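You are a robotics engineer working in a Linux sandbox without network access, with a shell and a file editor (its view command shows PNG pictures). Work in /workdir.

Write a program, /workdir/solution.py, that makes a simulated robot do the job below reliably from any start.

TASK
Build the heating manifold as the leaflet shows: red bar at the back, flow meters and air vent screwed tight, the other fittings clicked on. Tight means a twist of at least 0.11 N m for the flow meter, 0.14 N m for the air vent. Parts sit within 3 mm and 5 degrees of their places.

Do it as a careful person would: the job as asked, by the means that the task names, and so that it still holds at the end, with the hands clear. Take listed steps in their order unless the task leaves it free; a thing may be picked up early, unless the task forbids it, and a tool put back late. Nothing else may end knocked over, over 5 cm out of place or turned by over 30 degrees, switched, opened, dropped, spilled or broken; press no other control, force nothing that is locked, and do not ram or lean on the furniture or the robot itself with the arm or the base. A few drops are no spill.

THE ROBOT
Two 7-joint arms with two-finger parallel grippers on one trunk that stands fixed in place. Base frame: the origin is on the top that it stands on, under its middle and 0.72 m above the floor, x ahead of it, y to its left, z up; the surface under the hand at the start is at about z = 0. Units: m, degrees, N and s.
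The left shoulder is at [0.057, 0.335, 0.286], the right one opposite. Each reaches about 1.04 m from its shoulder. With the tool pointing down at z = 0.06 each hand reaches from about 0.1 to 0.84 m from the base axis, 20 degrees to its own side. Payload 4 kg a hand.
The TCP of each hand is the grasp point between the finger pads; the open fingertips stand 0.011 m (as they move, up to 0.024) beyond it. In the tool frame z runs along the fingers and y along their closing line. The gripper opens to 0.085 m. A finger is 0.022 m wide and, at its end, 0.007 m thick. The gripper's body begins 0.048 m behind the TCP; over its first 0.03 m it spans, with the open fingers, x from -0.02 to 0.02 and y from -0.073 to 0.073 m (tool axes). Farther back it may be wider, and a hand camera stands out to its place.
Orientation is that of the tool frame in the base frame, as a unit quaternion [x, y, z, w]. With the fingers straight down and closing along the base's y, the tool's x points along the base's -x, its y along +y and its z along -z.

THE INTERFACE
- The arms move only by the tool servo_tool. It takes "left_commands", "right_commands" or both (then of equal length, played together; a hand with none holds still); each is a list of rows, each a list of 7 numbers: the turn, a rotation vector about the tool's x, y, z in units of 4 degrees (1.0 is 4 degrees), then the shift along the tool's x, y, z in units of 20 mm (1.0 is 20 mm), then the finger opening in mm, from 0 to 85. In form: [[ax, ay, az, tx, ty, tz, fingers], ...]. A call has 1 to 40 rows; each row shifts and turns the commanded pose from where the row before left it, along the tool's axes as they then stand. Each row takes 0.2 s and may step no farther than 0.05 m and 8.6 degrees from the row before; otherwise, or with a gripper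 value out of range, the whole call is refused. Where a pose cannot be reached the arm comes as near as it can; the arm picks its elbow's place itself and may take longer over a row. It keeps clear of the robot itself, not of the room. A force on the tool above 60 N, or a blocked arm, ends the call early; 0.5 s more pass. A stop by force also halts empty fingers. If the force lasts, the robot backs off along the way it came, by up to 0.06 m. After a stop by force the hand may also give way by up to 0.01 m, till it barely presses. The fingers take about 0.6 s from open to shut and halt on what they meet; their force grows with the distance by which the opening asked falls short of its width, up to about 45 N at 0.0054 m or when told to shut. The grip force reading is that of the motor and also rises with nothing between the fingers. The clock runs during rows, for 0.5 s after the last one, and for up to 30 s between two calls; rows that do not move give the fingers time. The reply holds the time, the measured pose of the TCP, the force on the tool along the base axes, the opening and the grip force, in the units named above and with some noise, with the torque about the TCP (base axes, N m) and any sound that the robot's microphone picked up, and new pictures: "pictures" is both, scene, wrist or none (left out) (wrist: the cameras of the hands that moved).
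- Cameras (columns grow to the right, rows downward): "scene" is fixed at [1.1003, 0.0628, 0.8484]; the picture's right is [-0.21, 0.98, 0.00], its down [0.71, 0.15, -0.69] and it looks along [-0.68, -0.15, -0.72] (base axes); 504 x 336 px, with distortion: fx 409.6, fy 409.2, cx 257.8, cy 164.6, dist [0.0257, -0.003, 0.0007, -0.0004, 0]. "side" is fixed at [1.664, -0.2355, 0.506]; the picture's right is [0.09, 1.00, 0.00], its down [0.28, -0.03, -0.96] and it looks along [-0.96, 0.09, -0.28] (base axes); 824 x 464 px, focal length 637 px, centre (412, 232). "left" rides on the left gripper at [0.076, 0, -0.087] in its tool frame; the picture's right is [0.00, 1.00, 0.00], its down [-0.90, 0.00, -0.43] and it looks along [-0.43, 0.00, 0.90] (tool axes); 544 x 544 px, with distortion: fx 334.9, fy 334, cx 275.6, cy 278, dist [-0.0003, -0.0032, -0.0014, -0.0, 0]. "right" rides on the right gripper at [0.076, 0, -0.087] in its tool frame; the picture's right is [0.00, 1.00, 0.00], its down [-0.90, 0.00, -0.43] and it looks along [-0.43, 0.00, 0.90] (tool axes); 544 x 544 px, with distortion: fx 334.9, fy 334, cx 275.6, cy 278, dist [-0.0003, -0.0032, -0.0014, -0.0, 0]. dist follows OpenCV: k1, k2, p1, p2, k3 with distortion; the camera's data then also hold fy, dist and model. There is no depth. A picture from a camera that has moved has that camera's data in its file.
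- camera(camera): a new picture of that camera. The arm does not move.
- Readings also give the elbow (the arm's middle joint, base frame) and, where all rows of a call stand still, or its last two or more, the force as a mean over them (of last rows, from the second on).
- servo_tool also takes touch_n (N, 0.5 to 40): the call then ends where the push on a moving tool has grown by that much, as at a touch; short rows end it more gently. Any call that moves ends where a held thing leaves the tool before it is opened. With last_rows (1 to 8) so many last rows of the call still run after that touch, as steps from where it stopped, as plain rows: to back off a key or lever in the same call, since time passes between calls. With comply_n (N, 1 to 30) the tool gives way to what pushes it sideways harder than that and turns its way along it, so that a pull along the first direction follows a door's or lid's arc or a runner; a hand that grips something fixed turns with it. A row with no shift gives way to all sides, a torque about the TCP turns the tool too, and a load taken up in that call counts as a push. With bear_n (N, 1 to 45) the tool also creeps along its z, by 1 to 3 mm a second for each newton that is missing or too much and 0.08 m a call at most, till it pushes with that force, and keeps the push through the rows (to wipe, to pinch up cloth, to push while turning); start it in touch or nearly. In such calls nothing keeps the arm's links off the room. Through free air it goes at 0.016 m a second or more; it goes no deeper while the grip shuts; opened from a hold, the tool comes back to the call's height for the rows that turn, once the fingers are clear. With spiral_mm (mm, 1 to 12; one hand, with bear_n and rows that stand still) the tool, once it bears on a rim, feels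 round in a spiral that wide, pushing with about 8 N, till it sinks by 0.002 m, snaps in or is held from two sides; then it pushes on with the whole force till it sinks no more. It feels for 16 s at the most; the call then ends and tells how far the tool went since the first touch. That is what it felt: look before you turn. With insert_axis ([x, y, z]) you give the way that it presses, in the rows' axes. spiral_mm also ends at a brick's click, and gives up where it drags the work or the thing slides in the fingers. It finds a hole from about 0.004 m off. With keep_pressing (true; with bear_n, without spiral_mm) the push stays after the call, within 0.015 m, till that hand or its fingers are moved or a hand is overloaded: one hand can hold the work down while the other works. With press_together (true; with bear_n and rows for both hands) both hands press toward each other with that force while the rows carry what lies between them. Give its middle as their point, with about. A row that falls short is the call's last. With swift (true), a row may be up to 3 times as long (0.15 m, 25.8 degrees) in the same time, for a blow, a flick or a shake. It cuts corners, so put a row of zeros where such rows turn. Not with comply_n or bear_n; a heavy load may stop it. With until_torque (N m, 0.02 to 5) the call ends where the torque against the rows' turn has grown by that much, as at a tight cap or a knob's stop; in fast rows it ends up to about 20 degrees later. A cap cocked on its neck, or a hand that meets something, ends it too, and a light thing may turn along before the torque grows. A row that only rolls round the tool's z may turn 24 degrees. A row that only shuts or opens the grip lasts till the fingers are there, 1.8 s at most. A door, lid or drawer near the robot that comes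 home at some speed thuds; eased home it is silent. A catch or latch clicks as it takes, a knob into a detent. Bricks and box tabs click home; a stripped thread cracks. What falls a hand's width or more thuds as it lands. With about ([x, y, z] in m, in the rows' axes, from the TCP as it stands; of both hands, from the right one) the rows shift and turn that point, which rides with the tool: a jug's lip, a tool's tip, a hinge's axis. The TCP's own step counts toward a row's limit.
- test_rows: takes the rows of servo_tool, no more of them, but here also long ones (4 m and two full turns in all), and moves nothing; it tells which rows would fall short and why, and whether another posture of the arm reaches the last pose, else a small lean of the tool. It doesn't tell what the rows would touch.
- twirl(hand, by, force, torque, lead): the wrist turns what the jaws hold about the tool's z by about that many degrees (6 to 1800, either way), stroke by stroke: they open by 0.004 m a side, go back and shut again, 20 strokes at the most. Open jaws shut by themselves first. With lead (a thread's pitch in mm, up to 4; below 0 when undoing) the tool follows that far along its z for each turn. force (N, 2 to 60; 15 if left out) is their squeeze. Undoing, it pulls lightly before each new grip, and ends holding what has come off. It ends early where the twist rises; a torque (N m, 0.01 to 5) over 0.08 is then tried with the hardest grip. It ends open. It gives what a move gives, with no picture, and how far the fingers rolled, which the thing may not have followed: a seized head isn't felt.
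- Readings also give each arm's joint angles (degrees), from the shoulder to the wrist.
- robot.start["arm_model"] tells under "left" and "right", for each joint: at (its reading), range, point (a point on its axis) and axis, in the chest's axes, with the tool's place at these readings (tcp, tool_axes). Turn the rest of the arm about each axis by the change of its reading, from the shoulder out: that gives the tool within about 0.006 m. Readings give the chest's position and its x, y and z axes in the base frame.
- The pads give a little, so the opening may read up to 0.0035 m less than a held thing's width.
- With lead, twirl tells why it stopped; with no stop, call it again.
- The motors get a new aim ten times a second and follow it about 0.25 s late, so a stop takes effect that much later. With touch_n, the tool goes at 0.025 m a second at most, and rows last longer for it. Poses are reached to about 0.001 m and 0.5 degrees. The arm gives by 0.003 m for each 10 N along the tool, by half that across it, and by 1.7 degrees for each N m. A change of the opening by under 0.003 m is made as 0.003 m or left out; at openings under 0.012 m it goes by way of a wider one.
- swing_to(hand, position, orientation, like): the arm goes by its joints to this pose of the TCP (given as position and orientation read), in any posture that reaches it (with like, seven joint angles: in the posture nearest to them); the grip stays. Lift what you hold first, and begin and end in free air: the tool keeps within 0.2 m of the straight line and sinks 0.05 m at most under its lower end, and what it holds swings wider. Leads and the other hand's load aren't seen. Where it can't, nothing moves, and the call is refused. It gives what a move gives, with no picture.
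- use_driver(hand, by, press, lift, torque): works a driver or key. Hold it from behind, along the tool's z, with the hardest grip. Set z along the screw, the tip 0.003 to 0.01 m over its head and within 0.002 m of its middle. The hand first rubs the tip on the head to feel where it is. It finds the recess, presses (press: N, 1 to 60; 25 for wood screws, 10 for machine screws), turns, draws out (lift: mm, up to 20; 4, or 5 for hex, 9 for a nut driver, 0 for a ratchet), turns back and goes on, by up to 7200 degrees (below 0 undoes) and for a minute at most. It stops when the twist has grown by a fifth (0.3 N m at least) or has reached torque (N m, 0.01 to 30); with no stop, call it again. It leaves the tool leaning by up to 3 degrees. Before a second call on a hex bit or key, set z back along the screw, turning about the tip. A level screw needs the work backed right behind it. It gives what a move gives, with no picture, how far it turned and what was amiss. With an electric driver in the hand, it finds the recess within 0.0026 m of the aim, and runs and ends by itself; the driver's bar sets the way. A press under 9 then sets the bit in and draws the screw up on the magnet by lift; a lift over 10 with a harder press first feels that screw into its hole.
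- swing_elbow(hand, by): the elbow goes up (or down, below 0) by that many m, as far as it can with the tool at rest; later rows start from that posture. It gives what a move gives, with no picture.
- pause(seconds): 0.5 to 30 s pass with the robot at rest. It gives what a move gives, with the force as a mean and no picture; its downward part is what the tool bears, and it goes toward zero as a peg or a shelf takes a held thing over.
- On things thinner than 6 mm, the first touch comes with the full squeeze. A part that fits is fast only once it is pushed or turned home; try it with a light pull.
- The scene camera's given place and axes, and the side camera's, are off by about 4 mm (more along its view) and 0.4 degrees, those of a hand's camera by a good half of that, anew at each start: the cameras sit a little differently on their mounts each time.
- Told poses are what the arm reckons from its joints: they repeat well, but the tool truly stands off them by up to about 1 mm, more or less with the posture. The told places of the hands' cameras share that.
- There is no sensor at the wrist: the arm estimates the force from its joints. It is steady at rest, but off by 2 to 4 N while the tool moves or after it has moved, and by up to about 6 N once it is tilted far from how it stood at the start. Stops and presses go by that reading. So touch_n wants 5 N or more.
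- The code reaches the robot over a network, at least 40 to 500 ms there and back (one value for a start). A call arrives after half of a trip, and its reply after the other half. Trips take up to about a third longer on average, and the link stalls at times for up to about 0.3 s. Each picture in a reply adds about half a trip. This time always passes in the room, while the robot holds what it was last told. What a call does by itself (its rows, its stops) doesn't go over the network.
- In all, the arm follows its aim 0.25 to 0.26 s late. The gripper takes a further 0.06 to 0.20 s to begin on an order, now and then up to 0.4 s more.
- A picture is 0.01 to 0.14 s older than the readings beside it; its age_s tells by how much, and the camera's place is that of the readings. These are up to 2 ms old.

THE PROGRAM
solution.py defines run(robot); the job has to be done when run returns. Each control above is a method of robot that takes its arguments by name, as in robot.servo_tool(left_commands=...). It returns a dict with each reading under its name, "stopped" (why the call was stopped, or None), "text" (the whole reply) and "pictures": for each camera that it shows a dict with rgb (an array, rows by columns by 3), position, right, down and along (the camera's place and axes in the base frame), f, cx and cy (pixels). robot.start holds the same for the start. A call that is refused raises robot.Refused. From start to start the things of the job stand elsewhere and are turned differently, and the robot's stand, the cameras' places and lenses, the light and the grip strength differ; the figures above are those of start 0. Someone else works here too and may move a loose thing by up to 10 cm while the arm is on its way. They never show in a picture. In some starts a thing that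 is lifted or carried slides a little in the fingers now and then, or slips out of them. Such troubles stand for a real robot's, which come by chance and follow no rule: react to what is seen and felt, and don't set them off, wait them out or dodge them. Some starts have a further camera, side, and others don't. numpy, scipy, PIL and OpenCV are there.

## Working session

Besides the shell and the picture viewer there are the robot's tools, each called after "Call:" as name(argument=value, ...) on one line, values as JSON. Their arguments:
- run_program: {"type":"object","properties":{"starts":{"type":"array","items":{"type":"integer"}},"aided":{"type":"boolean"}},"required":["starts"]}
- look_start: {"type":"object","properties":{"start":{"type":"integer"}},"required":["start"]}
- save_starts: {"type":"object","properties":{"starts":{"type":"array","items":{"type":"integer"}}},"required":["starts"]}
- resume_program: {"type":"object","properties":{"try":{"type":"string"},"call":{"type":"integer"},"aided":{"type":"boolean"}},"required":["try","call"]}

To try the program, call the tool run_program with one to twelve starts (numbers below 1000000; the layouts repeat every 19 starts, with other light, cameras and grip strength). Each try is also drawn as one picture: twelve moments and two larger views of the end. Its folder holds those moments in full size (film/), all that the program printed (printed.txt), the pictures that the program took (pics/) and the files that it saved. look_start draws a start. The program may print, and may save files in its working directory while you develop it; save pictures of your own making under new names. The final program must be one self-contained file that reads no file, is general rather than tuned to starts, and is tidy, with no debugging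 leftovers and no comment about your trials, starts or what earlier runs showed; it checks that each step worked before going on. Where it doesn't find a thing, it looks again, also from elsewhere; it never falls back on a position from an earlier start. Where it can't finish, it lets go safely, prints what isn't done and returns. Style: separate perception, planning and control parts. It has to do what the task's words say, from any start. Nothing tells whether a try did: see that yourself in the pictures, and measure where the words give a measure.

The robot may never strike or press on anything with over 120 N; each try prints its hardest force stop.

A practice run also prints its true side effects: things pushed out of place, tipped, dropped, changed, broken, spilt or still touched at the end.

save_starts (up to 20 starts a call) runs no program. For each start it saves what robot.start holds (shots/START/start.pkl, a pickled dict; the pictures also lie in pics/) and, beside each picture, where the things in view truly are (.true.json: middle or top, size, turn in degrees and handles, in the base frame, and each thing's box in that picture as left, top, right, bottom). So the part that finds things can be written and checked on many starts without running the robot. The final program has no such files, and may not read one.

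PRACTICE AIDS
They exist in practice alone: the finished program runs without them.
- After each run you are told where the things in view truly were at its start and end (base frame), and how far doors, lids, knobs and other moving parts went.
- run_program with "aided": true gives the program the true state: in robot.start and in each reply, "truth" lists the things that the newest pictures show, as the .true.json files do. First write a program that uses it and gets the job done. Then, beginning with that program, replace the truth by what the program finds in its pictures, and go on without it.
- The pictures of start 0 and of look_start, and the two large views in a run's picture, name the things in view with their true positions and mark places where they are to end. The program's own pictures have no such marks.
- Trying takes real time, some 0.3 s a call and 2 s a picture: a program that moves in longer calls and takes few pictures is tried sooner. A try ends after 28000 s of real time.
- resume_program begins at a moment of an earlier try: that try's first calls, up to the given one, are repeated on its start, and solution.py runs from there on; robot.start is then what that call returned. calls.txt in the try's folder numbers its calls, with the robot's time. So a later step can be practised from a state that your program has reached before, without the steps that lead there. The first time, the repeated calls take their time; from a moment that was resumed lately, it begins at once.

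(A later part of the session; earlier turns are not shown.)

Call:
run_program(starts=[4,2,0,16], aided=true)

```text
start 4: the program ran to its end; ended at 578 s after 248 calls; force stops 0; side effects: loop manifold meter3 is still touched; picture: runs/019_start4/film.png
truly, at the start (base frame, m): flow bar middle [0.573, 0.14, 0.056], turned 90.0 degrees; return bar middle [0.645, 0.14, 0.056], turned 90.0 degrees; bar clamp middle [0.56, -0.1, 0.031], turned 90.0 degrees; bar clamp middle [0.56, -0.148, 0.031], turned 90.0 degrees; bar clamp middle [0.56, -0.196, 0.031], turned 90.0 degrees; bar clamp middle [0.56, -0.244, 0.031], turned 90.0 degrees; flow meter middle [0.405, 0.39, 0.052], turned 90.0 degrees; valve actuator middle [0.403, -0.095, 0.044], turned 90.0 degrees; flow meter middle [0.405, 0.452, 0.052], turned 90.0 degrees; valve actuator middle [0.403, -0.17, 0.044], turned 90.0 degrees; flow meter middle [0.405, 0.514, 0.052], turned 90.0 degrees; valve actuator middle [0.478, -0.095, 0.044], turned 90.0 degrees; flow meter middle [0.473, 0.39, 0.052], turned 90.0 degrees; valve actuator middle [0.478, -0.17, 0.044], turned 90.0 degrees; dial thermometer middle [0.57, 0.395, 0.033], turned 90.0 degrees; red valve handle middle [0.64, -0.115, 0.028], turned 90.0 degrees
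truly, at the end (base frame, m): flow bar middle [0.403, 0.14, 0.066], turned 90.0 degrees; return bar middle [0.487, 0.141, 0.066], turned 90.0 degrees; bar clamp middle [0.488, 0.284, 0.076], turned 90.0 degrees; bar clamp middle [0.404, 0.284, 0.076], turned 90.0 degrees; bar clamp middle [0.487, 0.062, 0.076], turned 89.0 degrees; bar clamp middle [0.403, 0.062, 0.076], turned -89.0 degrees; flow meter middle [0.405, 0.39, 0.052], turned 90.0 degrees; valve actuator middle [0.403, -0.095, 0.044], turned 90.0 degrees; flow meter middle [0.405, 0.452, 0.052], turned 90.0 degrees; valve actuator middle [0.403, -0.17, 0.044], turned 90.0 degrees; flow meter middle [0.405, 0.514, 0.052], turned 90.0 degrees; valve actuator middle [0.478, -0.095, 0.044], turned 90.0 degrees; flow meter middle [0.403, 0.098, 0.118], turned 91.0 degrees; valve actuator middle [0.478, -0.17, 0.044], turned 90.0 degrees; dial thermometer middle [0.57, 0.395, 0.033], turned 90.0 degrees; red valve handle middle [0.64, -0.115, 0.028], turned 90.0 degrees
 the first touch: [-0.0001, 0.0028, -0.0072] | stopped in row 2 (left hand): it sank and bears again, or is held from two sides; the commanded pose is now the measured one
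!! MISHAP the flow meter did not enter its socket t578
flow meter at x = -75 mm on the flow bar: the flow meter did not enter its socket
!! MISHAP gave up on the flow meter at x = -75 mm on the flow bar t578
Traceback (most recent call last):
  File "solution.py", line 1225, in run
    try: _run0(robot)
         ~~~~~^^^^^^^
  File "solution.py", line 1136, in run
    job.build()
    ~~~~~~~~~^^
  File "solution.py", line 1125, in build
    self.assemble()
    ~~~~~~~~~~~~~^^
  File "solution.py", line 1129, in assemble
    self.fit(seat)
    ~~~~~~~~^^^^^^
  File "solution.py", line 1199, in _fit
    return _fit0(self, seat)
  File "solution.py", line 1120, in fit
    raise Mishap(f"gave up on the {seat}")
<run_path>.Mishap: gave up on the flow meter at x = -75 mm on the flow bar

                                                                                                                                                                                                                                                                                                                                                                                                                                                                                                                                                                                                                                                                                                                                                                                                                                                                                                                                                                                                                                                                                                                                                                                                                                                                                                                                                                                                                                                                                                                                                            
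END t578 real 1059 cpu 15 open 13

start 2: the program ran to its end; ended at 1451 s after 456 calls; force stops 0; side effects: none; picture: runs/019_start2/film.png
truly, at the start (base frame, m): flow bar middle [0.518, 0.009, 0.056], turned 135.0 degrees; return bar middle [0.569, 0.06, 0.056], turned 135.0 degrees; bar clamp middle [0.679, -0.17, 0.031], turned 135.0 degrees; bar clamp middle [0.713, -0.204, 0.031], turned 135.0 degrees; bar clamp middle [0.747, -0.238, 0.031], turned 135.0 degrees; bar clamp middle [0.781, -0.272, 0.031], turned 135.0 degrees; flow meter middle [0.223, 0.067, 0.052], turned 135.0 degrees; valve actuator middle [0.564, -0.277, 0.044], turned 135.0 degrees; flow meter middle [0.179, 0.111, 0.052], turned 135.0 degrees; valve actuator middle [0.617, -0.33, 0.044], turned 135.0 degrees; flow meter middle [0.135, 0.155, 0.052], turned 135.0 degrees; valve actuator middle [0.617, -0.224, 0.044], turned 135.0 degrees; flow meter middle [0.271, 0.115, 0.052], turned 135.0 degrees; valve actuator middle [0.67, -0.277, 0.044], turned 135.0 degrees; dial thermometer middle [0.336, 0.187, 0.033], turned 135.0 degrees; red valve handle middle [0.746, -0.124, 0.028], turned 135.0 degrees
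truly, at the end (base frame, m): flow bar middle [0.398, -0.11, 0.066], turned 135.0 degrees; return bar middle [0.458, -0.051, 0.066], turned 135.0 degrees; bar clamp middle [0.357, 0.051, 0.076], turned -45.0 degrees; bar clamp middle [0.297, -0.009, 0.076], turned -45.0 degrees; bar clamp middle [0.513, -0.106, 0.076], turned -45.0 degrees; bar clamp middle [0.454, -0.166, 0.076], turned 135.0 degrees; flow meter middle [0.322, -0.034, 0.113], turned 138.0 degrees; valve actuator middle [0.382, 0.025, 0.106], turned 138.0 degrees; flow meter middle [0.393, -0.104, 0.113], turned 138.0 degrees; valve actuator middle [0.417, -0.01, 0.106], turned 138.0 degrees; flow meter middle [0.357, -0.069, 0.113], turned 138.0 degrees; valve actuator middle [0.453, -0.045, 0.106], turned 137.0 degrees; flow meter middle [0.428, -0.14, 0.113], turned 145.0 degrees; valve actuator middle [0.488, -0.081, 0.106], turned 136.0 degrees; dial thermometer middle [0.541, -0.133, 0.094], turned 143.0 degrees; red valve handle middle [0.51, -0.221, 0.1], turned 135.0 degrees
heard: snap
    r t1431 5r  (-185.9,-37.6,119.6|-0.9|19.5,-0.2) F[ 1.3  3.1 12.1] g16.1 q[ 60  47  51  94 -23  46 -53] 
    r t1433 3r  (-185.8,-37.6,119.7|-0.9|19.5,-0.2) F[-0.1  1.1  4.6] g16.1 q[ 60  47  51  94 -22  46 -53] 
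    r t1434 1r  (-185.8,-37.5,119.6|-1.1|19.6,-0.3) F[-1.5 -1.3 -1.9] g27.9 q[ 60  47  51  94 -22  46 -53] 
    r t1436 6r  (-185.4,-35.9,146.6|-0.1|19.4,-0.1) F[-0.8 -1.4 -4.1] g27.9 q[ 60  44  52  93 -20  50 -53] 
    r t1437 1r pictures (-185.4,-35.9,146.5|-0.1|19.4,-0.1) F[-0.8 -1.3 -4.1] g27.9 q[ 60  44  52  93 -20  50 -53] 
  LOC blue valve handle (-193.5,-36.1,89.9|-0.8|-0.0,0.0) d[ 0.   0.1 -0.1] s0.68
    r t1441 17r  (50.2,-90.1,260.1|0.0|0.3,-0.0) F[-0.3 -0.7 -2.1] g27.9 q[ 70  38  48  72 -27  82 -70] 
    r t1450 40r  (-372.4,411.1,382.4|-85.8|-0.5,-0.1) F[ 0.4  0.4 -1.8] g27.9 q[  5  25  75  77 -24  96 -65] 
    r t1451 2r  (-372.4,411.1,382.6|-85.8|-0.5,0.1) F[ 0.6  0.6 -2. ] g27.9 q[  5  25  75  77 -24  96 -65] 
                                                                                                                                                                                                                                                                                                                                                                                                                                                                                                                                                                                                                                                                                                                                                                                                                                                                                                                                                                                                                                                                                                                                                                                                                                                                                                                                                                                                                                                                                                                                                            
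END t1451 real 2149 cpu 22 open 0

start 0: the program ran to its end; ended at 1428 s after 468 calls; force stops 0; side effects: none; picture: runs/019_start0/film.png
truly, at the start (base frame, m): flow bar middle [0.447, 0.009, 0.056], turned 135.0 degrees; return bar middle [0.498, 0.06, 0.056], turned 135.0 degrees; bar clamp middle [0.608, -0.17, 0.031], turned 135.0 degrees; bar clamp middle [0.642, -0.204, 0.031], turned 135.0 degrees; bar clamp middle [0.676, -0.238, 0.031], turned 135.0 degrees; bar clamp middle [0.71, -0.272, 0.031], turned 135.0 degrees; flow meter middle [0.152, 0.067, 0.052], turned 135.0 degrees; valve actuator middle [0.494, -0.277, 0.044], turned 135.0 degrees; flow meter middle [0.108, 0.111, 0.052], turned 135.0 degrees; valve actuator middle [0.547, -0.33, 0.044], turned 135.0 degrees; flow meter middle [0.064, 0.155, 0.052], turned 135.0 degrees; valve actuator middle [0.547, -0.224, 0.044], turned 135.0 degrees; flow meter middle [0.2, 0.115, 0.052], turned 135.0 degrees; valve actuator middle [0.6, -0.277, 0.044], turned 135.0 degrees; dial thermometer middle [0.265, 0.187, 0.033], turned 135.0 degrees; red valve handle middle [0.675, -0.124, 0.028], turned 135.0 degrees
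truly, at the end (base frame, m): flow bar middle [0.328, -0.11, 0.066], turned 135.0 degrees; return bar middle [0.387, -0.05, 0.066], turned 135.0 degrees; bar clamp middle [0.286, 0.051, 0.076], turned 135.0 degrees; bar clamp middle [0.226, -0.009, 0.076], turned -45.0 degrees; bar clamp middle [0.443, -0.106, 0.076], turned 135.0 degrees; bar clamp middle [0.383, -0.166, 0.076], turned -44.0 degrees; flow meter middle [0.322, -0.105, 0.113], turned 138.0 degrees; valve actuator middle [0.31, 0.026, 0.106], turned 133.0 degrees; flow meter middle [0.287, -0.07, 0.113], turned 138.0 degrees; valve actuator middle [0.346, -0.01, 0.106], turned 133.0 degrees; flow meter middle [0.251, -0.035, 0.113], turned 137.0 degrees; valve actuator middle [0.381, -0.045, 0.106], turned 134.0 degrees; flow meter middle [0.358, -0.14, 0.113], turned 137.0 degrees; valve actuator middle [0.417, -0.08, 0.106], turned 135.0 degrees; dial thermometer middle [0.47, -0.133, 0.094], turned 135.0 degrees; red valve handle middle [0.44, -0.222, 0.1], turned 135.0 degrees
 -15  51 -52] 
    r t1410 6r  (-176.7,-35.3,113.6|-0.2|-0.6,0.1) F[-0.6  4.6 17. ] g16.1 q[ 34  35  20  98 -16  50 -51] heard: snap
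    r t1411 4r  (-176.7,-35.3,113.7|-0.2|-0.4,0.2) F[-1.9  1.8  6.4] g16.1 q[ 34  35  20  98 -16  50 -51] 
    r t1412 1r  (-176.7,-35.2,113.6|-0.2|-0.5,-0.1) F[-0.3  1.6  0. ] g27.9 q[ 34  35  21  98 -16  50 -51] 
    r t1414 7r  (-173.5,-33.5,144.8|0.3|0.2,0.2) F[ 0.3  1.1 -0.5] g27.9 q[ 36  32  22  97 -14  53 -53] 
    r t1415 1r pictures (-173.5,-33.5,144.6|0.3|0.2,0.2) F[ 0.3  1.3 -0.6] g27.9 q[ 36  32  22  97 -14  53 -53] 
  LOC blue valve handle (-176.8,-34.2,90.0|0.2|0.0,-0.0) d[-1.  -0.2  0. ] s0.73
    r t1419 15r  (24.8,-90.4,260.1|-0.2|-0.0,-0.3) F[-0.2  1.9 -0.2] g27.9 q[ 59  26  20  82  -9  73 -83] 
    r t1427 40r  (-403.1,365.1,382.3|-86.6|-0.2,0.3) F[0.9 0.6 0.3] g27.9 q[ -1  21  61  76 -18  93 -72] 
    r t1428 1r  (-403.1,365.1,382.4|-86.6|-0.2,0.3) F[0.9 0.6 0.2] g27.9 q[ -1  21  61  76 -18  93 -72] 
                                                                                                                                                                                                                                                                                                                                                                                                                                                                                                                                                                                                                                                                                                                                                                                                                                                                                                                                                                                                                                                                                                                                                                                                                                                                                                                                                                                                                                                                                                                                                            
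END t1428 real 2138 cpu 21 open 0

start 16: the program ran to its end; ended at 1810 s after 538 calls; force stops 0; side effects: none; picture: runs/019_start16/film.png
truly, at the start (base frame, m): flow bar middle [0.523, 0.09, 0.056], turned 90.0 degrees; return bar middle [0.595, 0.09, 0.056], turned 90.0 degrees; bar clamp middle [0.51, -0.15, 0.031], turned 90.0 degrees; bar clamp middle [0.51, -0.198, 0.031], turned 90.0 degrees; bar clamp middle [0.51, -0.246, 0.031], turned 90.0 degrees; bar clamp middle [0.51, -0.294, 0.031], turned 90.0 degrees; flow meter middle [0.355, 0.34, 0.052], turned 90.0 degrees; valve actuator middle [0.353, -0.145, 0.044], turned 90.0 degrees; flow meter middle [0.355, 0.402, 0.052], turned 90.0 degrees; valve actuator middle [0.353, -0.22, 0.044], turned 90.0 degrees; flow meter middle [0.355, 0.464, 0.052], turned 90.0 degrees; valve actuator middle [0.428, -0.145, 0.044], turned 90.0 degrees; flow meter middle [0.423, 0.34, 0.052], turned 90.0 degrees; valve actuator middle [0.428, -0.22, 0.044], turned 90.0 degrees; dial thermometer middle [0.52, 0.345, 0.033], turned 90.0 degrees; red valve handle middle [0.59, -0.165, 0.028], turned 90.0 degrees
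truly, at the end (base frame, m): flow bar middle [0.354, 0.091, 0.066], turned 90.0 degrees; return bar middle [0.438, 0.092, 0.066], turned 90.0 degrees; bar clamp middle [0.438, 0.235, 0.076], turned 90.0 degrees; bar clamp middle [0.354, 0.235, 0.076], turned -91.0 degrees; bar clamp middle [0.438, 0.013, 0.076], turned 89.0 degrees; bar clamp middle [0.354, 0.013, 0.076], turned -90.0 degrees; flow meter middle [0.354, 0.099, 0.113], turned 91.0 degrees; valve actuator middle [0.438, 0.199, 0.106], turned 89.0 degrees; flow meter middle [0.354, 0.149, 0.113], turned 92.0 degrees; valve actuator middle [0.438, 0.149, 0.106], turned 89.0 degrees; flow meter middle [0.354, 0.199, 0.113], turned 92.0 degrees; valve actuator middle [0.438, 0.099, 0.106], turned 90.0 degrees; flow meter middle [0.354, 0.049, 0.113], turned 91.0 degrees; valve actuator middle [0.438, 0.049, 0.106], turned 90.0 degrees; dial thermometer middle [0.439, -0.026, 0.094], turned 89.0 degrees; red valve handle middle [0.354, -0.067, 0.1], turned 90.0 degrees
F[-5.5  4.1 17.7] g15.9 q[33 33 -2 99  1 48 55] 
    r t1792 6r  (-180.6,-46.6,117.7|179.4|-0.1,-0.6) F[-5.2  5.1 21.4] g15.9 q[33 33 -2 99  1 48 55] heard: snap
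    r t1793 4r  (-180.4,-46.6,117.9|179.4|-0.0,-0.5) F[-3.4  2.4 10. ] g15.9 q[33 33 -2 99  1 48 55] 
    r t1794 3r  (-180.4,-46.6,117.9|179.4|0.1,-0.6) F[-2.2  0.9  3.9] g15.9 q[33 33 -2 99  1 48 55] 
    r t1796 1r  (-180.4,-46.6,117.9|179.4|0.1,-0.6) F[-1.5 -0.6 -0.7] g28.1 q[33 33 -2 99  1 48 55] 
    r t1798 6r  (-182.1,-45.7,145.3|179.4|0.0,0.2) F[-0.5 -0.6 -1.5] g28.1 q[33 30 -2 98  1 52 54] 
    r t1799 1r pictures (-182.1,-45.7,145.2|179.4|0.0,0.2) F[-0.6 -0.6 -1.5] g28.1 q[33 30 -2 98  1 52 54] 
  LOC blue valve handle (-180.5,-45.4,90.0|-0.7|0.0,-0.0) d[ 0.8 -0.4 -0. ] s0.62
    r t1802 9r  (-224.8,-90.1,260.1|179.9|-0.2,-0.3) F[-0.5 -1.4 -0.6] g28.1 q[26 25 -2 83  1 72 63] 
    r t1810 35r  (-716.2,13.9,384.7|112.2|0.2,0.2) F[-0.  -1.4 -0.2] g28.1 q[-19  15  30  76  -8  91  71] 
                                                                                                                                                                                                                                                                                                                                                                                                                                                                                                                                                                                                                                                                                                                                                                                                                                                                                                                                                                                                                                                                                                                                                                                                                                                                                                                                                                                                                                                                                                                                                            
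END t1810 real 2580 cpu 24 open 0
```

```bash
cd /workdir; for r in runs/019_*; do echo "### $r"; grep -E "MISHAP|SLID|CAL|PLAN|^==" $r/printed.txt | cut -c1-170 | awk '/^==/{printf "\n%s", $0; next} /PLAN/{printf " |%s %s %s", $2,$4,$NF; next} {printf "\n   %s", $0}' | sed 's/ mm on the//; s/ at x =//' ; echo; done
```

```text
### runs/019_start0

     CAL [-1.14, 0.98, -0.49] [0.0, 0.57, -0.27] (13.2,6.9,18.0|-0.0|0.0,-0.0) s0.85
     CAL [0.25, 2.32, 2.85] [-0.02, 0.07, -0.03] (14.4,8.6,18.0|-0.3|0.0,-0.0) s0.81
== flow bar 0 plate t128.1 real 142 |right tool(-12.2,-123.0,69.3|180.0|-0.0,-0.0) 7
== return bar 0 plate t174.6 real 211 |right tool(-12.3,-192.8,69.3|179.0|-0.0,0.0) 5
== bar clamp 111 flow bar t210.5 real 265 |right tool(-307.1,-104.0,44.2|-0.5|-0.0,0.0) 6
     HELD bar clamp SLID (83.3,49.2,98.0|-0.6|-2.6,0.1) d[-1.1 -0.4  7.6] rot[-0.   2.7  0. ] err[-2.5  0.9 -4.8] tilt 0 s 0.15 0.24 0.60
     HELD bar clamp SLID (132.3,49.6,89.2|-0.2|-7.1,-0.1) d[ 6.6 -0.9 -5.8] rot[ 0.1  7.2 -0.1] err[3.1 1.6 0.3] tilt 3 s 0.59 0.60 0.72
   !! MISHAP the bar clamp did not click t259
     HELD bar clamp SLID (82.5,48.9,107.5|0.1|0.7,-0.3) d[-3.3  0.1 -2.7] rot[ 0.2 -0.8 -0.3] err[0.3 2.  0.7] tilt 1 s 0.23 0.28 0.64
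== bar clamp 111 return bar t282.9 real 450 |right tool(-259.1,-104.3,44.2|179.8|0.0,0.0) 6
   !! MISHAP the bar clamp is not where it was t295 |right tool(-184.5,-138.1,44.2|-171.5|-0.0,-0.0) 8
== bar clamp -111 flow bar t364.7 real 581 |right tool(-403.6,-103.1,44.2|0.1|-0.0,-0.0) 8
== bar clamp -111 return bar t409.7 real 678 |right tool(-356.1,-103.6,44.2|179.5|0.0,-0.0) 8
== flow meter -75 flow bar t447.1 real 743 |right tool(230.2,-22.6,79.3|-180.0|0.0,0.0) 5
== flow meter -25 flow bar t570.9 real 997 |right tool(230.4,45.7,79.3|180.0|-0.0,0.0) 7
== flow meter 25 flow bar t696.9 real 1197 |right tool(292.4,45.2,79.3|-180.0|0.0,-0.0) 7
== flow meter 75 flow bar t823.6 real 1362 |right tool(354.4,45.1,79.3|-180.0|-0.0,-0.0) 6
== air vent 145 flow bar t952.5 real 1547 |right tool(292.2,-22.8,70.5|-180.0|-0.0,-0.0) 6
== valve actuator -75 return bar t1079.9 real 1728 |right tool(-328.9,-22.0,59.4|0.0|-0.0,-0.0) 7
== valve actuator -25 return bar t1123.8 real 1780 |right tool(-254.1,-22.4,59.4|0.0|-0.0,-0.0) 6
== valve actuator 25 return bar t1162.8 real 1821 |right tool(-328.5,53.0,59.4|0.0|-0.0,0.0) 5
== valve actuator 75 return bar t1202.6 real 1861 |right tool(-253.7,52.6,59.4|-0.0|-0.0,-0.0) 6
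== dial thermometer -150 flow bar t1247.9 real 1914 |right tool(313.9,-119.8,54.4|0.0|-0.0,0.0) 8
== dial thermometer -150 return bar t1288.2 real 1961 |right tool(234.0,-119.8,54.4|0.0|-0.0,0.0) 8
== red valve handle -192 flow bar t1333.2 real 2013 |right tool(-274.8,-184.2,45.7|0.4|-0.0,0.0) 5
== blue valve handle -192 return bar t1371.4 real 2065 |right tool(-354.9,-183.8,45.7|0.7|-0.0,0.0) 19
### runs/019_start16

     CAL [-0.98, 0.51, -2.38] [-0.13, -0.02, -0.0] (11.0,-3.9,18.0|-0.5|0.0,-0.0) s0.82
     CAL [1.54, -2.86, 2.82] [-0.25, 0.05, 0.06] (9.9,-3.3,18.0|-0.6|0.0,-0.0) s0.88
== flow bar 0 plate t146.8 real 153 |right tool(-15.6,-131.5,69.3|179.6|-0.0,-0.0) 4
== return bar 0 plate t196.8 real 222 |left tool(-16.3,-203.5,69.3|-0.5|-0.0,0.0) 18
     HELD return bar SLID (10.2,-46.4,107.2|-0.6|0.1,-0.1) d[ 0.2 -0.4  2.7] rot[-0.   0.2  0.2] err[0.1 0.1 0.3] tilt 0 s 0.41 0.57 0.57
== bar clamp 111 flow bar t255.2 real 305 |right tool(-312.6,-115.7,44.2|-0.7|-0.0,0.0) 19
     HELD bar clamp SLID (83.1,37.8,107.1|-0.9|-8.0,0.0) d[ 2.  -1.4  0.2] rot[-0.1  8.1 -0. ] err[0.7 0.8 0.1] tilt 1 s 0.64 0.75 0.63
== bar clamp 111 return bar t333.4 real 497 |left tool(-264.0,-116.6,44.2|0.1|-0.0,0.0) 19
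     HELD bar clamp SLID (119.5,-48.1,83.8|0.1|6.0,0.0) d[1.9 0.1 0.2] rot[ 0.   5.8 -0. ] err[-1.1  0.2 -0.1] tilt 0 s 0.62 0.72 0.73
== bar clamp -111 flow bar t417.2 real 687 |right tool(-408.7,-114.7,44.2|-0.5|-0.0,0.0) 19
   !! MISHAP the fingers met something beside the bar clamp t448 |right tool(-424.7,-58.1,44.2|-0.4|-0.0,0.0) 19
     HELD bar clamp SLID (-139.1,42.5,105.8|-0.7|-7.5,0.2) d[ 2.2 -1.4  0.3] rot[-0.   7.6  0.1] err[ 0.6  0.9 -0.1] tilt 0 s 0.68 0.79 0.63
== bar clamp -111 return bar t581.6 real 966 |right tool(-360.1,-115.1,44.2|179.6|-0.0,-0.0) 6
== flow meter -75 flow bar t626.3 real 1029 |left tool(227.4,-33.3,79.3|0.0|-0.0,-0.0) 19
== flow meter -25 flow bar t777.6 real 1245 |left tool(227.8,34.8,79.3|-0.0|-0.0,-0.0) 26
== flow meter 25 flow bar t909.2 real 1409 |left tool(289.8,34.3,79.3|-0.0|0.0,-0.0) 21
== flow meter 75 flow bar t1035.0 real 1596 |left tool(351.8,33.8,79.3|0.0|0.0,-0.0) 13
== air vent 145 flow bar t1168.2 real 1784 |left tool(289.3,-33.6,70.5|-0.0|0.0,-0.0) 22
== valve actuator -75 return bar t1304.7 real 1960 |left tool(-333.9,-33.4,59.4|0.0|-0.0,0.0) 7
== valve actuator -25 return bar t1352.9 real 2013 |left tool(-258.7,-34.3,59.4|-0.0|0.0,0.0) 3
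== valve actuator 25 return bar t1402.9 real 2088 |left tool(-333.1,41.6,59.4|0.0|0.0,-0.0) 3
== valve actuator 75 return bar t1454.3 real 2157 |left tool(-257.9,40.8,59.4|0.0|0.0,-0.0) 3
== dial thermometer -150 flow bar t1507.8 real 2222 |left tool(311.6,-130.9,54.4|0.0|0.0,0.0) 5
== dial thermometer -150 return bar t1553.3 real 2287 |left tool(231.1,-130.5,54.4|0.0|0.0,-0.0) 5
     HELD dial thermometer SLID (-140.8,-46.7,102.0|-0.5|0.7,0.0) d[ 2.2 -0.1 -2.9] rot[0.  0.7 0. ] err[-1.5 -0.3  2.9] tilt 0 s 0.46 0.61 0.58
== red valve handle -192 flow bar t1610.0 real 2375 |right tool(-280.4,-196.2,45.7|179.2|0.0,0.0) 19
   !! MISHAP the right arm was stopped: stopped in row 13 (right hand): the held thing left the tool; the commanded pose is now the measured one t1644 |left tool(-259.3,-129.0,45.7|-1.7|0.0,0.0) 6
== blue valve handle -192 return bar t1735.7 real 2501 |right tool(-360.8,-195.4,45.7|179.8|-0.0,0.0) 20
### runs/019_start2

     CAL [-2.23, -0.19, -3.5] [-0.35, -0.16, -0.19] (-1.7,6.7,18.0|0.5|-0.0,0.0) s0.88
     CAL [-0.81, 2.86, 0.95] [-0.37, 0.12, -0.22] (-2.7,9.4,18.0|0.7|-0.0,0.0) s0.89
== flow bar 0 plate t137.8 real 135 |right tool(-26.4,-119.3,69.3|-179.7|-0.0,-0.0) 8
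== return bar 0 plate t189.0 real 208 |right tool(-25.4,-192.0,69.3|179.9|-0.0,-0.0) 6
== bar clamp 111 flow bar t227.1 real 273 |right tool(-322.7,-108.3,44.2|0.8|-0.0,0.0) 9
== bar clamp 111 return bar t269.1 real 363 |right tool(-274.4,-108.3,44.2|0.7|-0.0,0.0) 7
== bar clamp -111 flow bar t313.5 real 462 |right tool(-415.4,-109.4,45.8|-179.2|11.9,0.2) 65
     HELD bar clamp SLID (-152.3,48.9,108.9|0.8|-4.7,-0.2) d[ 2.6 -1.2  3.2] rot[ 0.1  4.6 -0.1] err[0.8 1.9 0.1] tilt 0 s 0.21 0.17 0.82
== bar clamp -111 return bar t356.1 real 557 |right tool(-370.5,-108.9,44.2|0.6|-0.0,0.0) 26
== flow meter -75 flow bar t402.0 real 650 |right tool(214.8,-19.6,79.3|180.0|-0.0,0.0) 6
== flow meter -25 flow bar t525.2 real 944 |right tool(275.9,48.7,79.3|180.0|-0.0,-0.0) 7
== flow meter 25 flow bar t652.9 real 1141 |right tool(337.4,49.4,79.3|180.0|-0.0,0.0) 7
== flow meter 75 flow bar t779.9 real 1307
   !! MISHAP no flow meter was seen t780 |right tool(212.4,49.6,79.3|-180.0|-0.0,0.0) 7
== air vent 145 flow bar t935.5 real 1494 |right tool(276.6,-18.9,70.5|-180.0|0.0,-0.0) 7
== valve actuator -75 return bar t1065.0 real 1674 |right tool(-345.6,-26.5,59.4|-0.0|-0.0,0.0) 6
== valve actuator -25 return bar t1108.3 real 1729 |right tool(-270.8,-26.0,59.4|0.0|-0.0,0.0) 4
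== valve actuator 25 return bar t1154.3 real 1783 |right tool(-346.6,48.5,59.4|0.0|-0.0,0.0) 4
== valve actuator 75 return bar t1200.6 real 1831 |right tool(-271.7,49.1,59.4|-0.0|-0.0,0.0) 4
== dial thermometer -150 flow bar t1247.1 real 1882 |right tool(300.7,-115.9,54.4|0.0|-0.0,0.0) 6
== dial thermometer -150 return bar t1295.2 real 1944 |right tool(220.0,-116.0,54.4|0.0|-0.0,0.0) 6
   !! MISHAP the return bar is not where it was t1317
     HELD dial thermometer SLID (-153.9,-37.2,101.9|0.1|0.9,0.2) d[ 2.  -0.1 -2.8] rot[-0.  1. -0.] err[-2.1  1.4  1.8] tilt 0 s 0.50 0.64 0.64
== red valve handle -192 flow bar t1349.0 real 2013 |right tool(-284.0,-188.3,47.3|-0.8|11.9,-0.2) 66
== blue valve handle -192 return bar t1393.2 real 2076 |right tool(-360.6,-189.0,47.7|0.4|19.6,0.1) 108
### runs/019_start4

     CAL [0.75, -1.83, 2.71] [0.08, -0.03, 0.01] (-5.7,-4.6,18.0|-0.1|-0.0,-0.0) s0.85
     CAL [3.16, 0.08, 1.67] [0.06, 0.18, 0.17] (-7.8,-5.6,18.0|-0.1|-0.0,-0.0) s0.86
== flow bar 0 plate t130.8 real 136 |left tool(-31.2,-132.1,69.3|0.0|-0.0,0.0) 20
== return bar 0 plate t195.4 real 217 |left tool(-31.5,-203.8,69.3|0.0|-0.0,0.0) 7
     HELD return bar SLID (-6.1,-46.5,110.4|-0.2|0.0,0.1) d[ 0.2  0.4 -0.9] rot[ 0.   0.1 -0. ] err[0.  1.4 1.4] tilt 1 s 0.42 0.53 0.53
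== bar clamp 111 flow bar t234.4 real 284 |left tool(-328.9,-120.6,44.2|-0.2|-0.0,0.0) 24
     HELD bar clamp SLID (140.6,39.8,105.1|-0.1|5.7,0.0) d[ 2.8 -0.5  0.4] rot[0.  5.7 0. ] err[-1.5  0.1  0.2] tilt 0 s 0.68 0.80 0.80
== bar clamp 111 return bar t291.1 real 449 |left tool(-280.7,-120.5,44.2|-0.1|0.0,-0.0) 7
     HELD bar clamp SLID (102.4,-45.9,83.2|0.5|5.9,0.1) d[2.4 0.2 0.3] rot[ 0.   5.7 -0. ] err[-1.   0.5  0.3] tilt 0 s 0.63 0.74 0.73
== bar clamp -111 flow bar t353.2 real 620 |right tool(-424.9,-120.3,44.2|-0.2|0.0,0.0) 19
     HELD bar clamp SLID (-154.0,36.7,105.6|-0.6|-9.2,-0.0) d[ 2.3  0.4 -0.2] rot[-0.   9.1  0. ] err[ 0.3 -0.2  0.6] tilt 0 s 0.70 0.82 0.81
== bar clamp -111 return bar t430.0 real 770 |right tool(-376.9,-120.4,44.2|179.8|-0.0,0.0) 7
== flow meter -75 flow bar t474.3 real 886 |left tool(211.4,-32.1,79.3|-180.0|-0.0,0.0) 21
     HELD flow meter SLID (-118.1,35.0,109.7|0.1|0.1,0.3) d[ 3.4 -0.6 -5.9] rot[-0. -0.  0.] err[3.5 1.1 5.8] tilt 0 s 0.55 0.56 0.71
   !! MISHAP the flow meter did not enter its socket t519
   !! MISHAP the flow meter did not enter its socket t533
   !! MISHAP the flow meter did not enter its socket t547
   !! MISHAP the flow meter did not enter its socket t562
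   !! MISHAP the flow meter did not enter its socket t578
   !! MISHAP gave up on the flow meter -75 flow bar t578
```

```bash
cd /workdir && sed -n '/== flow meter/,$p' runs/019_start4/printed.txt | cut -c1-250 | grep -v "1r pictures" | head -42
```

```text
== flow meter at x = -75 mm on the flow bar t474.3 real 886
  PLAN left part(211.4,-32.1,20.0|0.0|-0.0,0.0) tool(211.4,-32.1,79.3|-180.0|-0.0,0.0) place yaw 0 cost 21
    r t478 16r  (-350.5,-89.4,259.7|179.8|-0.1,0.1) F[ 0.2 -0.2 -0.6] g60.1 q[29 28 16 80 -8 74 78] 
    r t486 32r  (-783.6,54.0,384.3|120.7|-0.1,0.2) F[ 0.  -0.5 -0.6] g60.1 q[-10  17  44  76 -12  92  83] 
    l t491 23r  (199.5,-89.6,260.2|-179.8|-0.1,0.1) F[-0.3 -0.7  1.5] g60.1 q[ 19  27  39  85 -17  74 -68] 
    l t492 1r  (199.5,-89.6,260.3|-179.8|-0.1,0.1) F[-0.4 -0.6  1.5] g30.8 q[ 19  27  39  85 -17  74 -68] 
    l t494 8r  (211.6,-31.8,139.4|-179.9|-0.1,0.1) F[-0.8  0.5  1.1] g30.8 q[ 17  29  36 108 -22  50 -60] 
  LOC flow meter (210.7,-31.5,20.0|0.0|-0.0,-0.0) d[-0.7  0.7 -0. ] s0.74 err[0.1 0.6 0.1] tilt 0
    l t499 15r touch_n (210.4,-31.5,79.2|179.6|0.1,-0.4) F[-1.5 -1.2  2.6] g30.8 q[ 13  35  31 111 -27  42 -56] 
  LOC flow meter (210.3,-31.7,20.0|0.0|-0.0,-0.0) d[-0.5 -0.2 -0. ] s0.57 err[-0.4  0.4  0.1] tilt 0
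    l t501 1r  (210.4,-31.6,79.5|179.6|0.1,-0.4) F[-1.5 -1.3  2.9] g14.7 q[ 13  35  31 111 -27  42 -56] 
    l t507 26r  (-121.4,34.9,163.2|179.7|0.2,-0.2) F[ 0.2 -0.6  0.4] g14.7 q[  61   29   34  101  -19   56 -109] 
  HELD flow meter SLID (-118.1,35.0,109.7|0.1|0.1,0.3) d[ 3.4 -0.6 -5.9] rot[-0. -0.  0.] err[3.5 1.1 5.8] tilt 0 s 0.55 0.56 0.71
  LOC flow bar (-7.1,36.8,46.2|-0.2|-0.0,-0.0) d[0.9 1.1 0.2] s0.83 err[0.2 0.7 0.2] tilt 0
    l t510 5r  (-85.3,37.2,159.2|179.7|0.2,-0.2) F[-0.1 -0.5 -0.1] g14.7 q[  58   27   34  106  -18   53 -106] 
    l t512 5r touch_n (-85.9,36.7,152.4|179.2|-0.2,-0.8) F[0.7 0.5 2.1] g14.7 q[  58   28   33  106  -19   53 -104] 
  HELD flow meter  (-82.3,37.3,98.8|-0.6|-0.2,-0.4) d[ 0.1  0.1 -0. ] rot[-0. -0. -0.] err[3.1 1.  5.9] tilt 1 s 0.54 0.58 0.52
    l t514 14r touch_n (-85.7,37.0,152.3|179.5|0.2,-0.2) F[-0.4 -0.5  1.8] g14.7 q[  58   27   34  106  -19   52 -105] stopped in row 4 (left hand): TOUCH; 
    l t519 2r bear_n,spiral_mm,insert_axis (-81.7,36.8,144.9|179.7|0.2,-0.2) F[-0.8 -0.1  1.9] g14.7 q[  57   28   33  107  -19   51 -104] the left tool went since the first touch: [-0.0004, 0.0038, -0.0073] | stopped in row 2 (left hand): it sank an
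!! MISHAP the flow meter did not enter its socket t519
flow meter at x = -75 mm on the flow bar: the flow meter did not enter its socket
    l t521 6r  (-81.2,37.1,175.2|179.7|0.2,-0.2) F[-1.9 -0.6 -0.3] g14.7 q[  58   25   34  105  -17   55 -106] 
    l t523 6r  (-125.5,37.5,157.8|179.2|-0.2,-0.4) F[ 0.2  0.1 -0.2] g14.7 q[  61   30   33  101  -19   55 -110] 
  HELD flow meter  (-121.8,37.6,104.3|-0.4|-0.3,0.0) d[ 0.   0.2 -0. ] rot[ 0. -0. -0.] err[3.5 0.6 6.4] tilt 0 s 0.54 0.54 0.54
  LOC flow bar (-5.9,37.4,46.2|-0.3|-0.0,-0.0) d[1.1 0.6 0.2] s0.82 err[0.4 0.4 0.2] tilt 0
    l t526 6r  (-84.2,37.4,158.2|179.5|0.4,-0.7) F[-1.6 -0.7  1.6] g14.7 q[  57   27   33  106  -19   53 -105] 
    l t527 4r touch_n (-84.1,37.6,152.5|179.5|0.2,-0.2) F[-0.9 -1.6  1.8] g14.7 q[  58   27   33  107  -19   52 -105] 
  HELD flow meter  (-81.1,37.6,99.1|-0.1|0.1,0.3) d[-0.2 -0.2  0. ] rot[-0. -0. -0.] err[3.5 0.7 5.2] tilt 0 s 0.54 0.56 0.55
    l t530 14r touch_n (-84.2,37.4,151.9|179.0|-0.2,-0.4) F[-1.  -1.5  2.5] g14.7 q[  58   27   33  106  -18   52 -105] stopped in row 5 (left hand): TOUCH; 
    l t533 2r bear_n,spiral_mm,insert_axis (-81.8,37.8,145.0|179.0|-0.5,-0.2) F[-2.1 -1.4  1.7] g14.7 q[  57   28   33  107  -18   51 -105] the left tool went since the first touch: [-0.0005, 0.0021, -0.0064] | stopped in row 2 (left hand): it sank a
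!! MISHAP the flow meter did not enter its socket t533
flow meter at x = -75 mm on the flow bar: the flow meter did not enter its socket
    l t535 6r  (-82.0,37.7,174.5|179.0|-0.5,-0.3) F[-1.6 -0.5  0.8] g14.7 q[  58   25   34  105  -16   56 -107] 
    l t537 6r  (-123.6,37.9,158.5|179.0|0.1,-0.6) F[-0.7  0.2  0.9] g14.7 q[  60   29   32  102  -19   55 -109] 
  HELD flow meter  (-120.4,38.2,105.0|-0.6|0.0,-0.1) d[-0. -0.  0.] rot[-0. -0.  0.] err[3.1 1.2 6.1] tilt 1 s 0.56 0.61 0.61
  LOC flow bar (-6.2,37.8,46.2|-0.4|-0.0,-0.0) d[-0.3  0.3  0.2] s0.83 err[1.1 0.7 0.2] tilt 0
    l t539 5r  (-84.5,38.5,158.2|179.5|0.2,-0.5) F[-1.5 -1.3  1.1] g14.7 q[  57   27   33  106  -18   53 -106] 
    l t541 4r touch_n (-84.2,37.9,152.7|179.3|-0.0,-0.2) F[-1.  -1.2  1.1] g14.7 q[  57   27   32  107  -18   52 -105] 
  HELD flow meter  (-81.2,38.1,99.1|-0.3|-0.1,0.3) d[-0.3 -0.2  0. ] rot[ 0. -0. -0.] err[3.3 1.2 5.2] tilt 0 s 0.59 0.64 0.65
    l t543 14r touch_n (-84.3,37.6,152.0|179.3|-0.1,-0.2) F[-0.7 -1.4  1.6] g14.7 q[  57   27   32  107  -18   52 -105] stopped in row 5 (left hand): TOUCH; 
    l t547 2r bear_n,spiral_mm,insert_axis (-81.5,38.0,144.8|179.3|-0.0,-0.2) F[-1.  -2.3  1.6] g14.7 q[  57   28   32  108  -19   50 -105] the left tool went since the first touch: [-0.0006, 0.0016, -0.006] | stopped in row 2 (left hand): it sank an
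!! MISHAP the flow meter did not enter its socket t547
```

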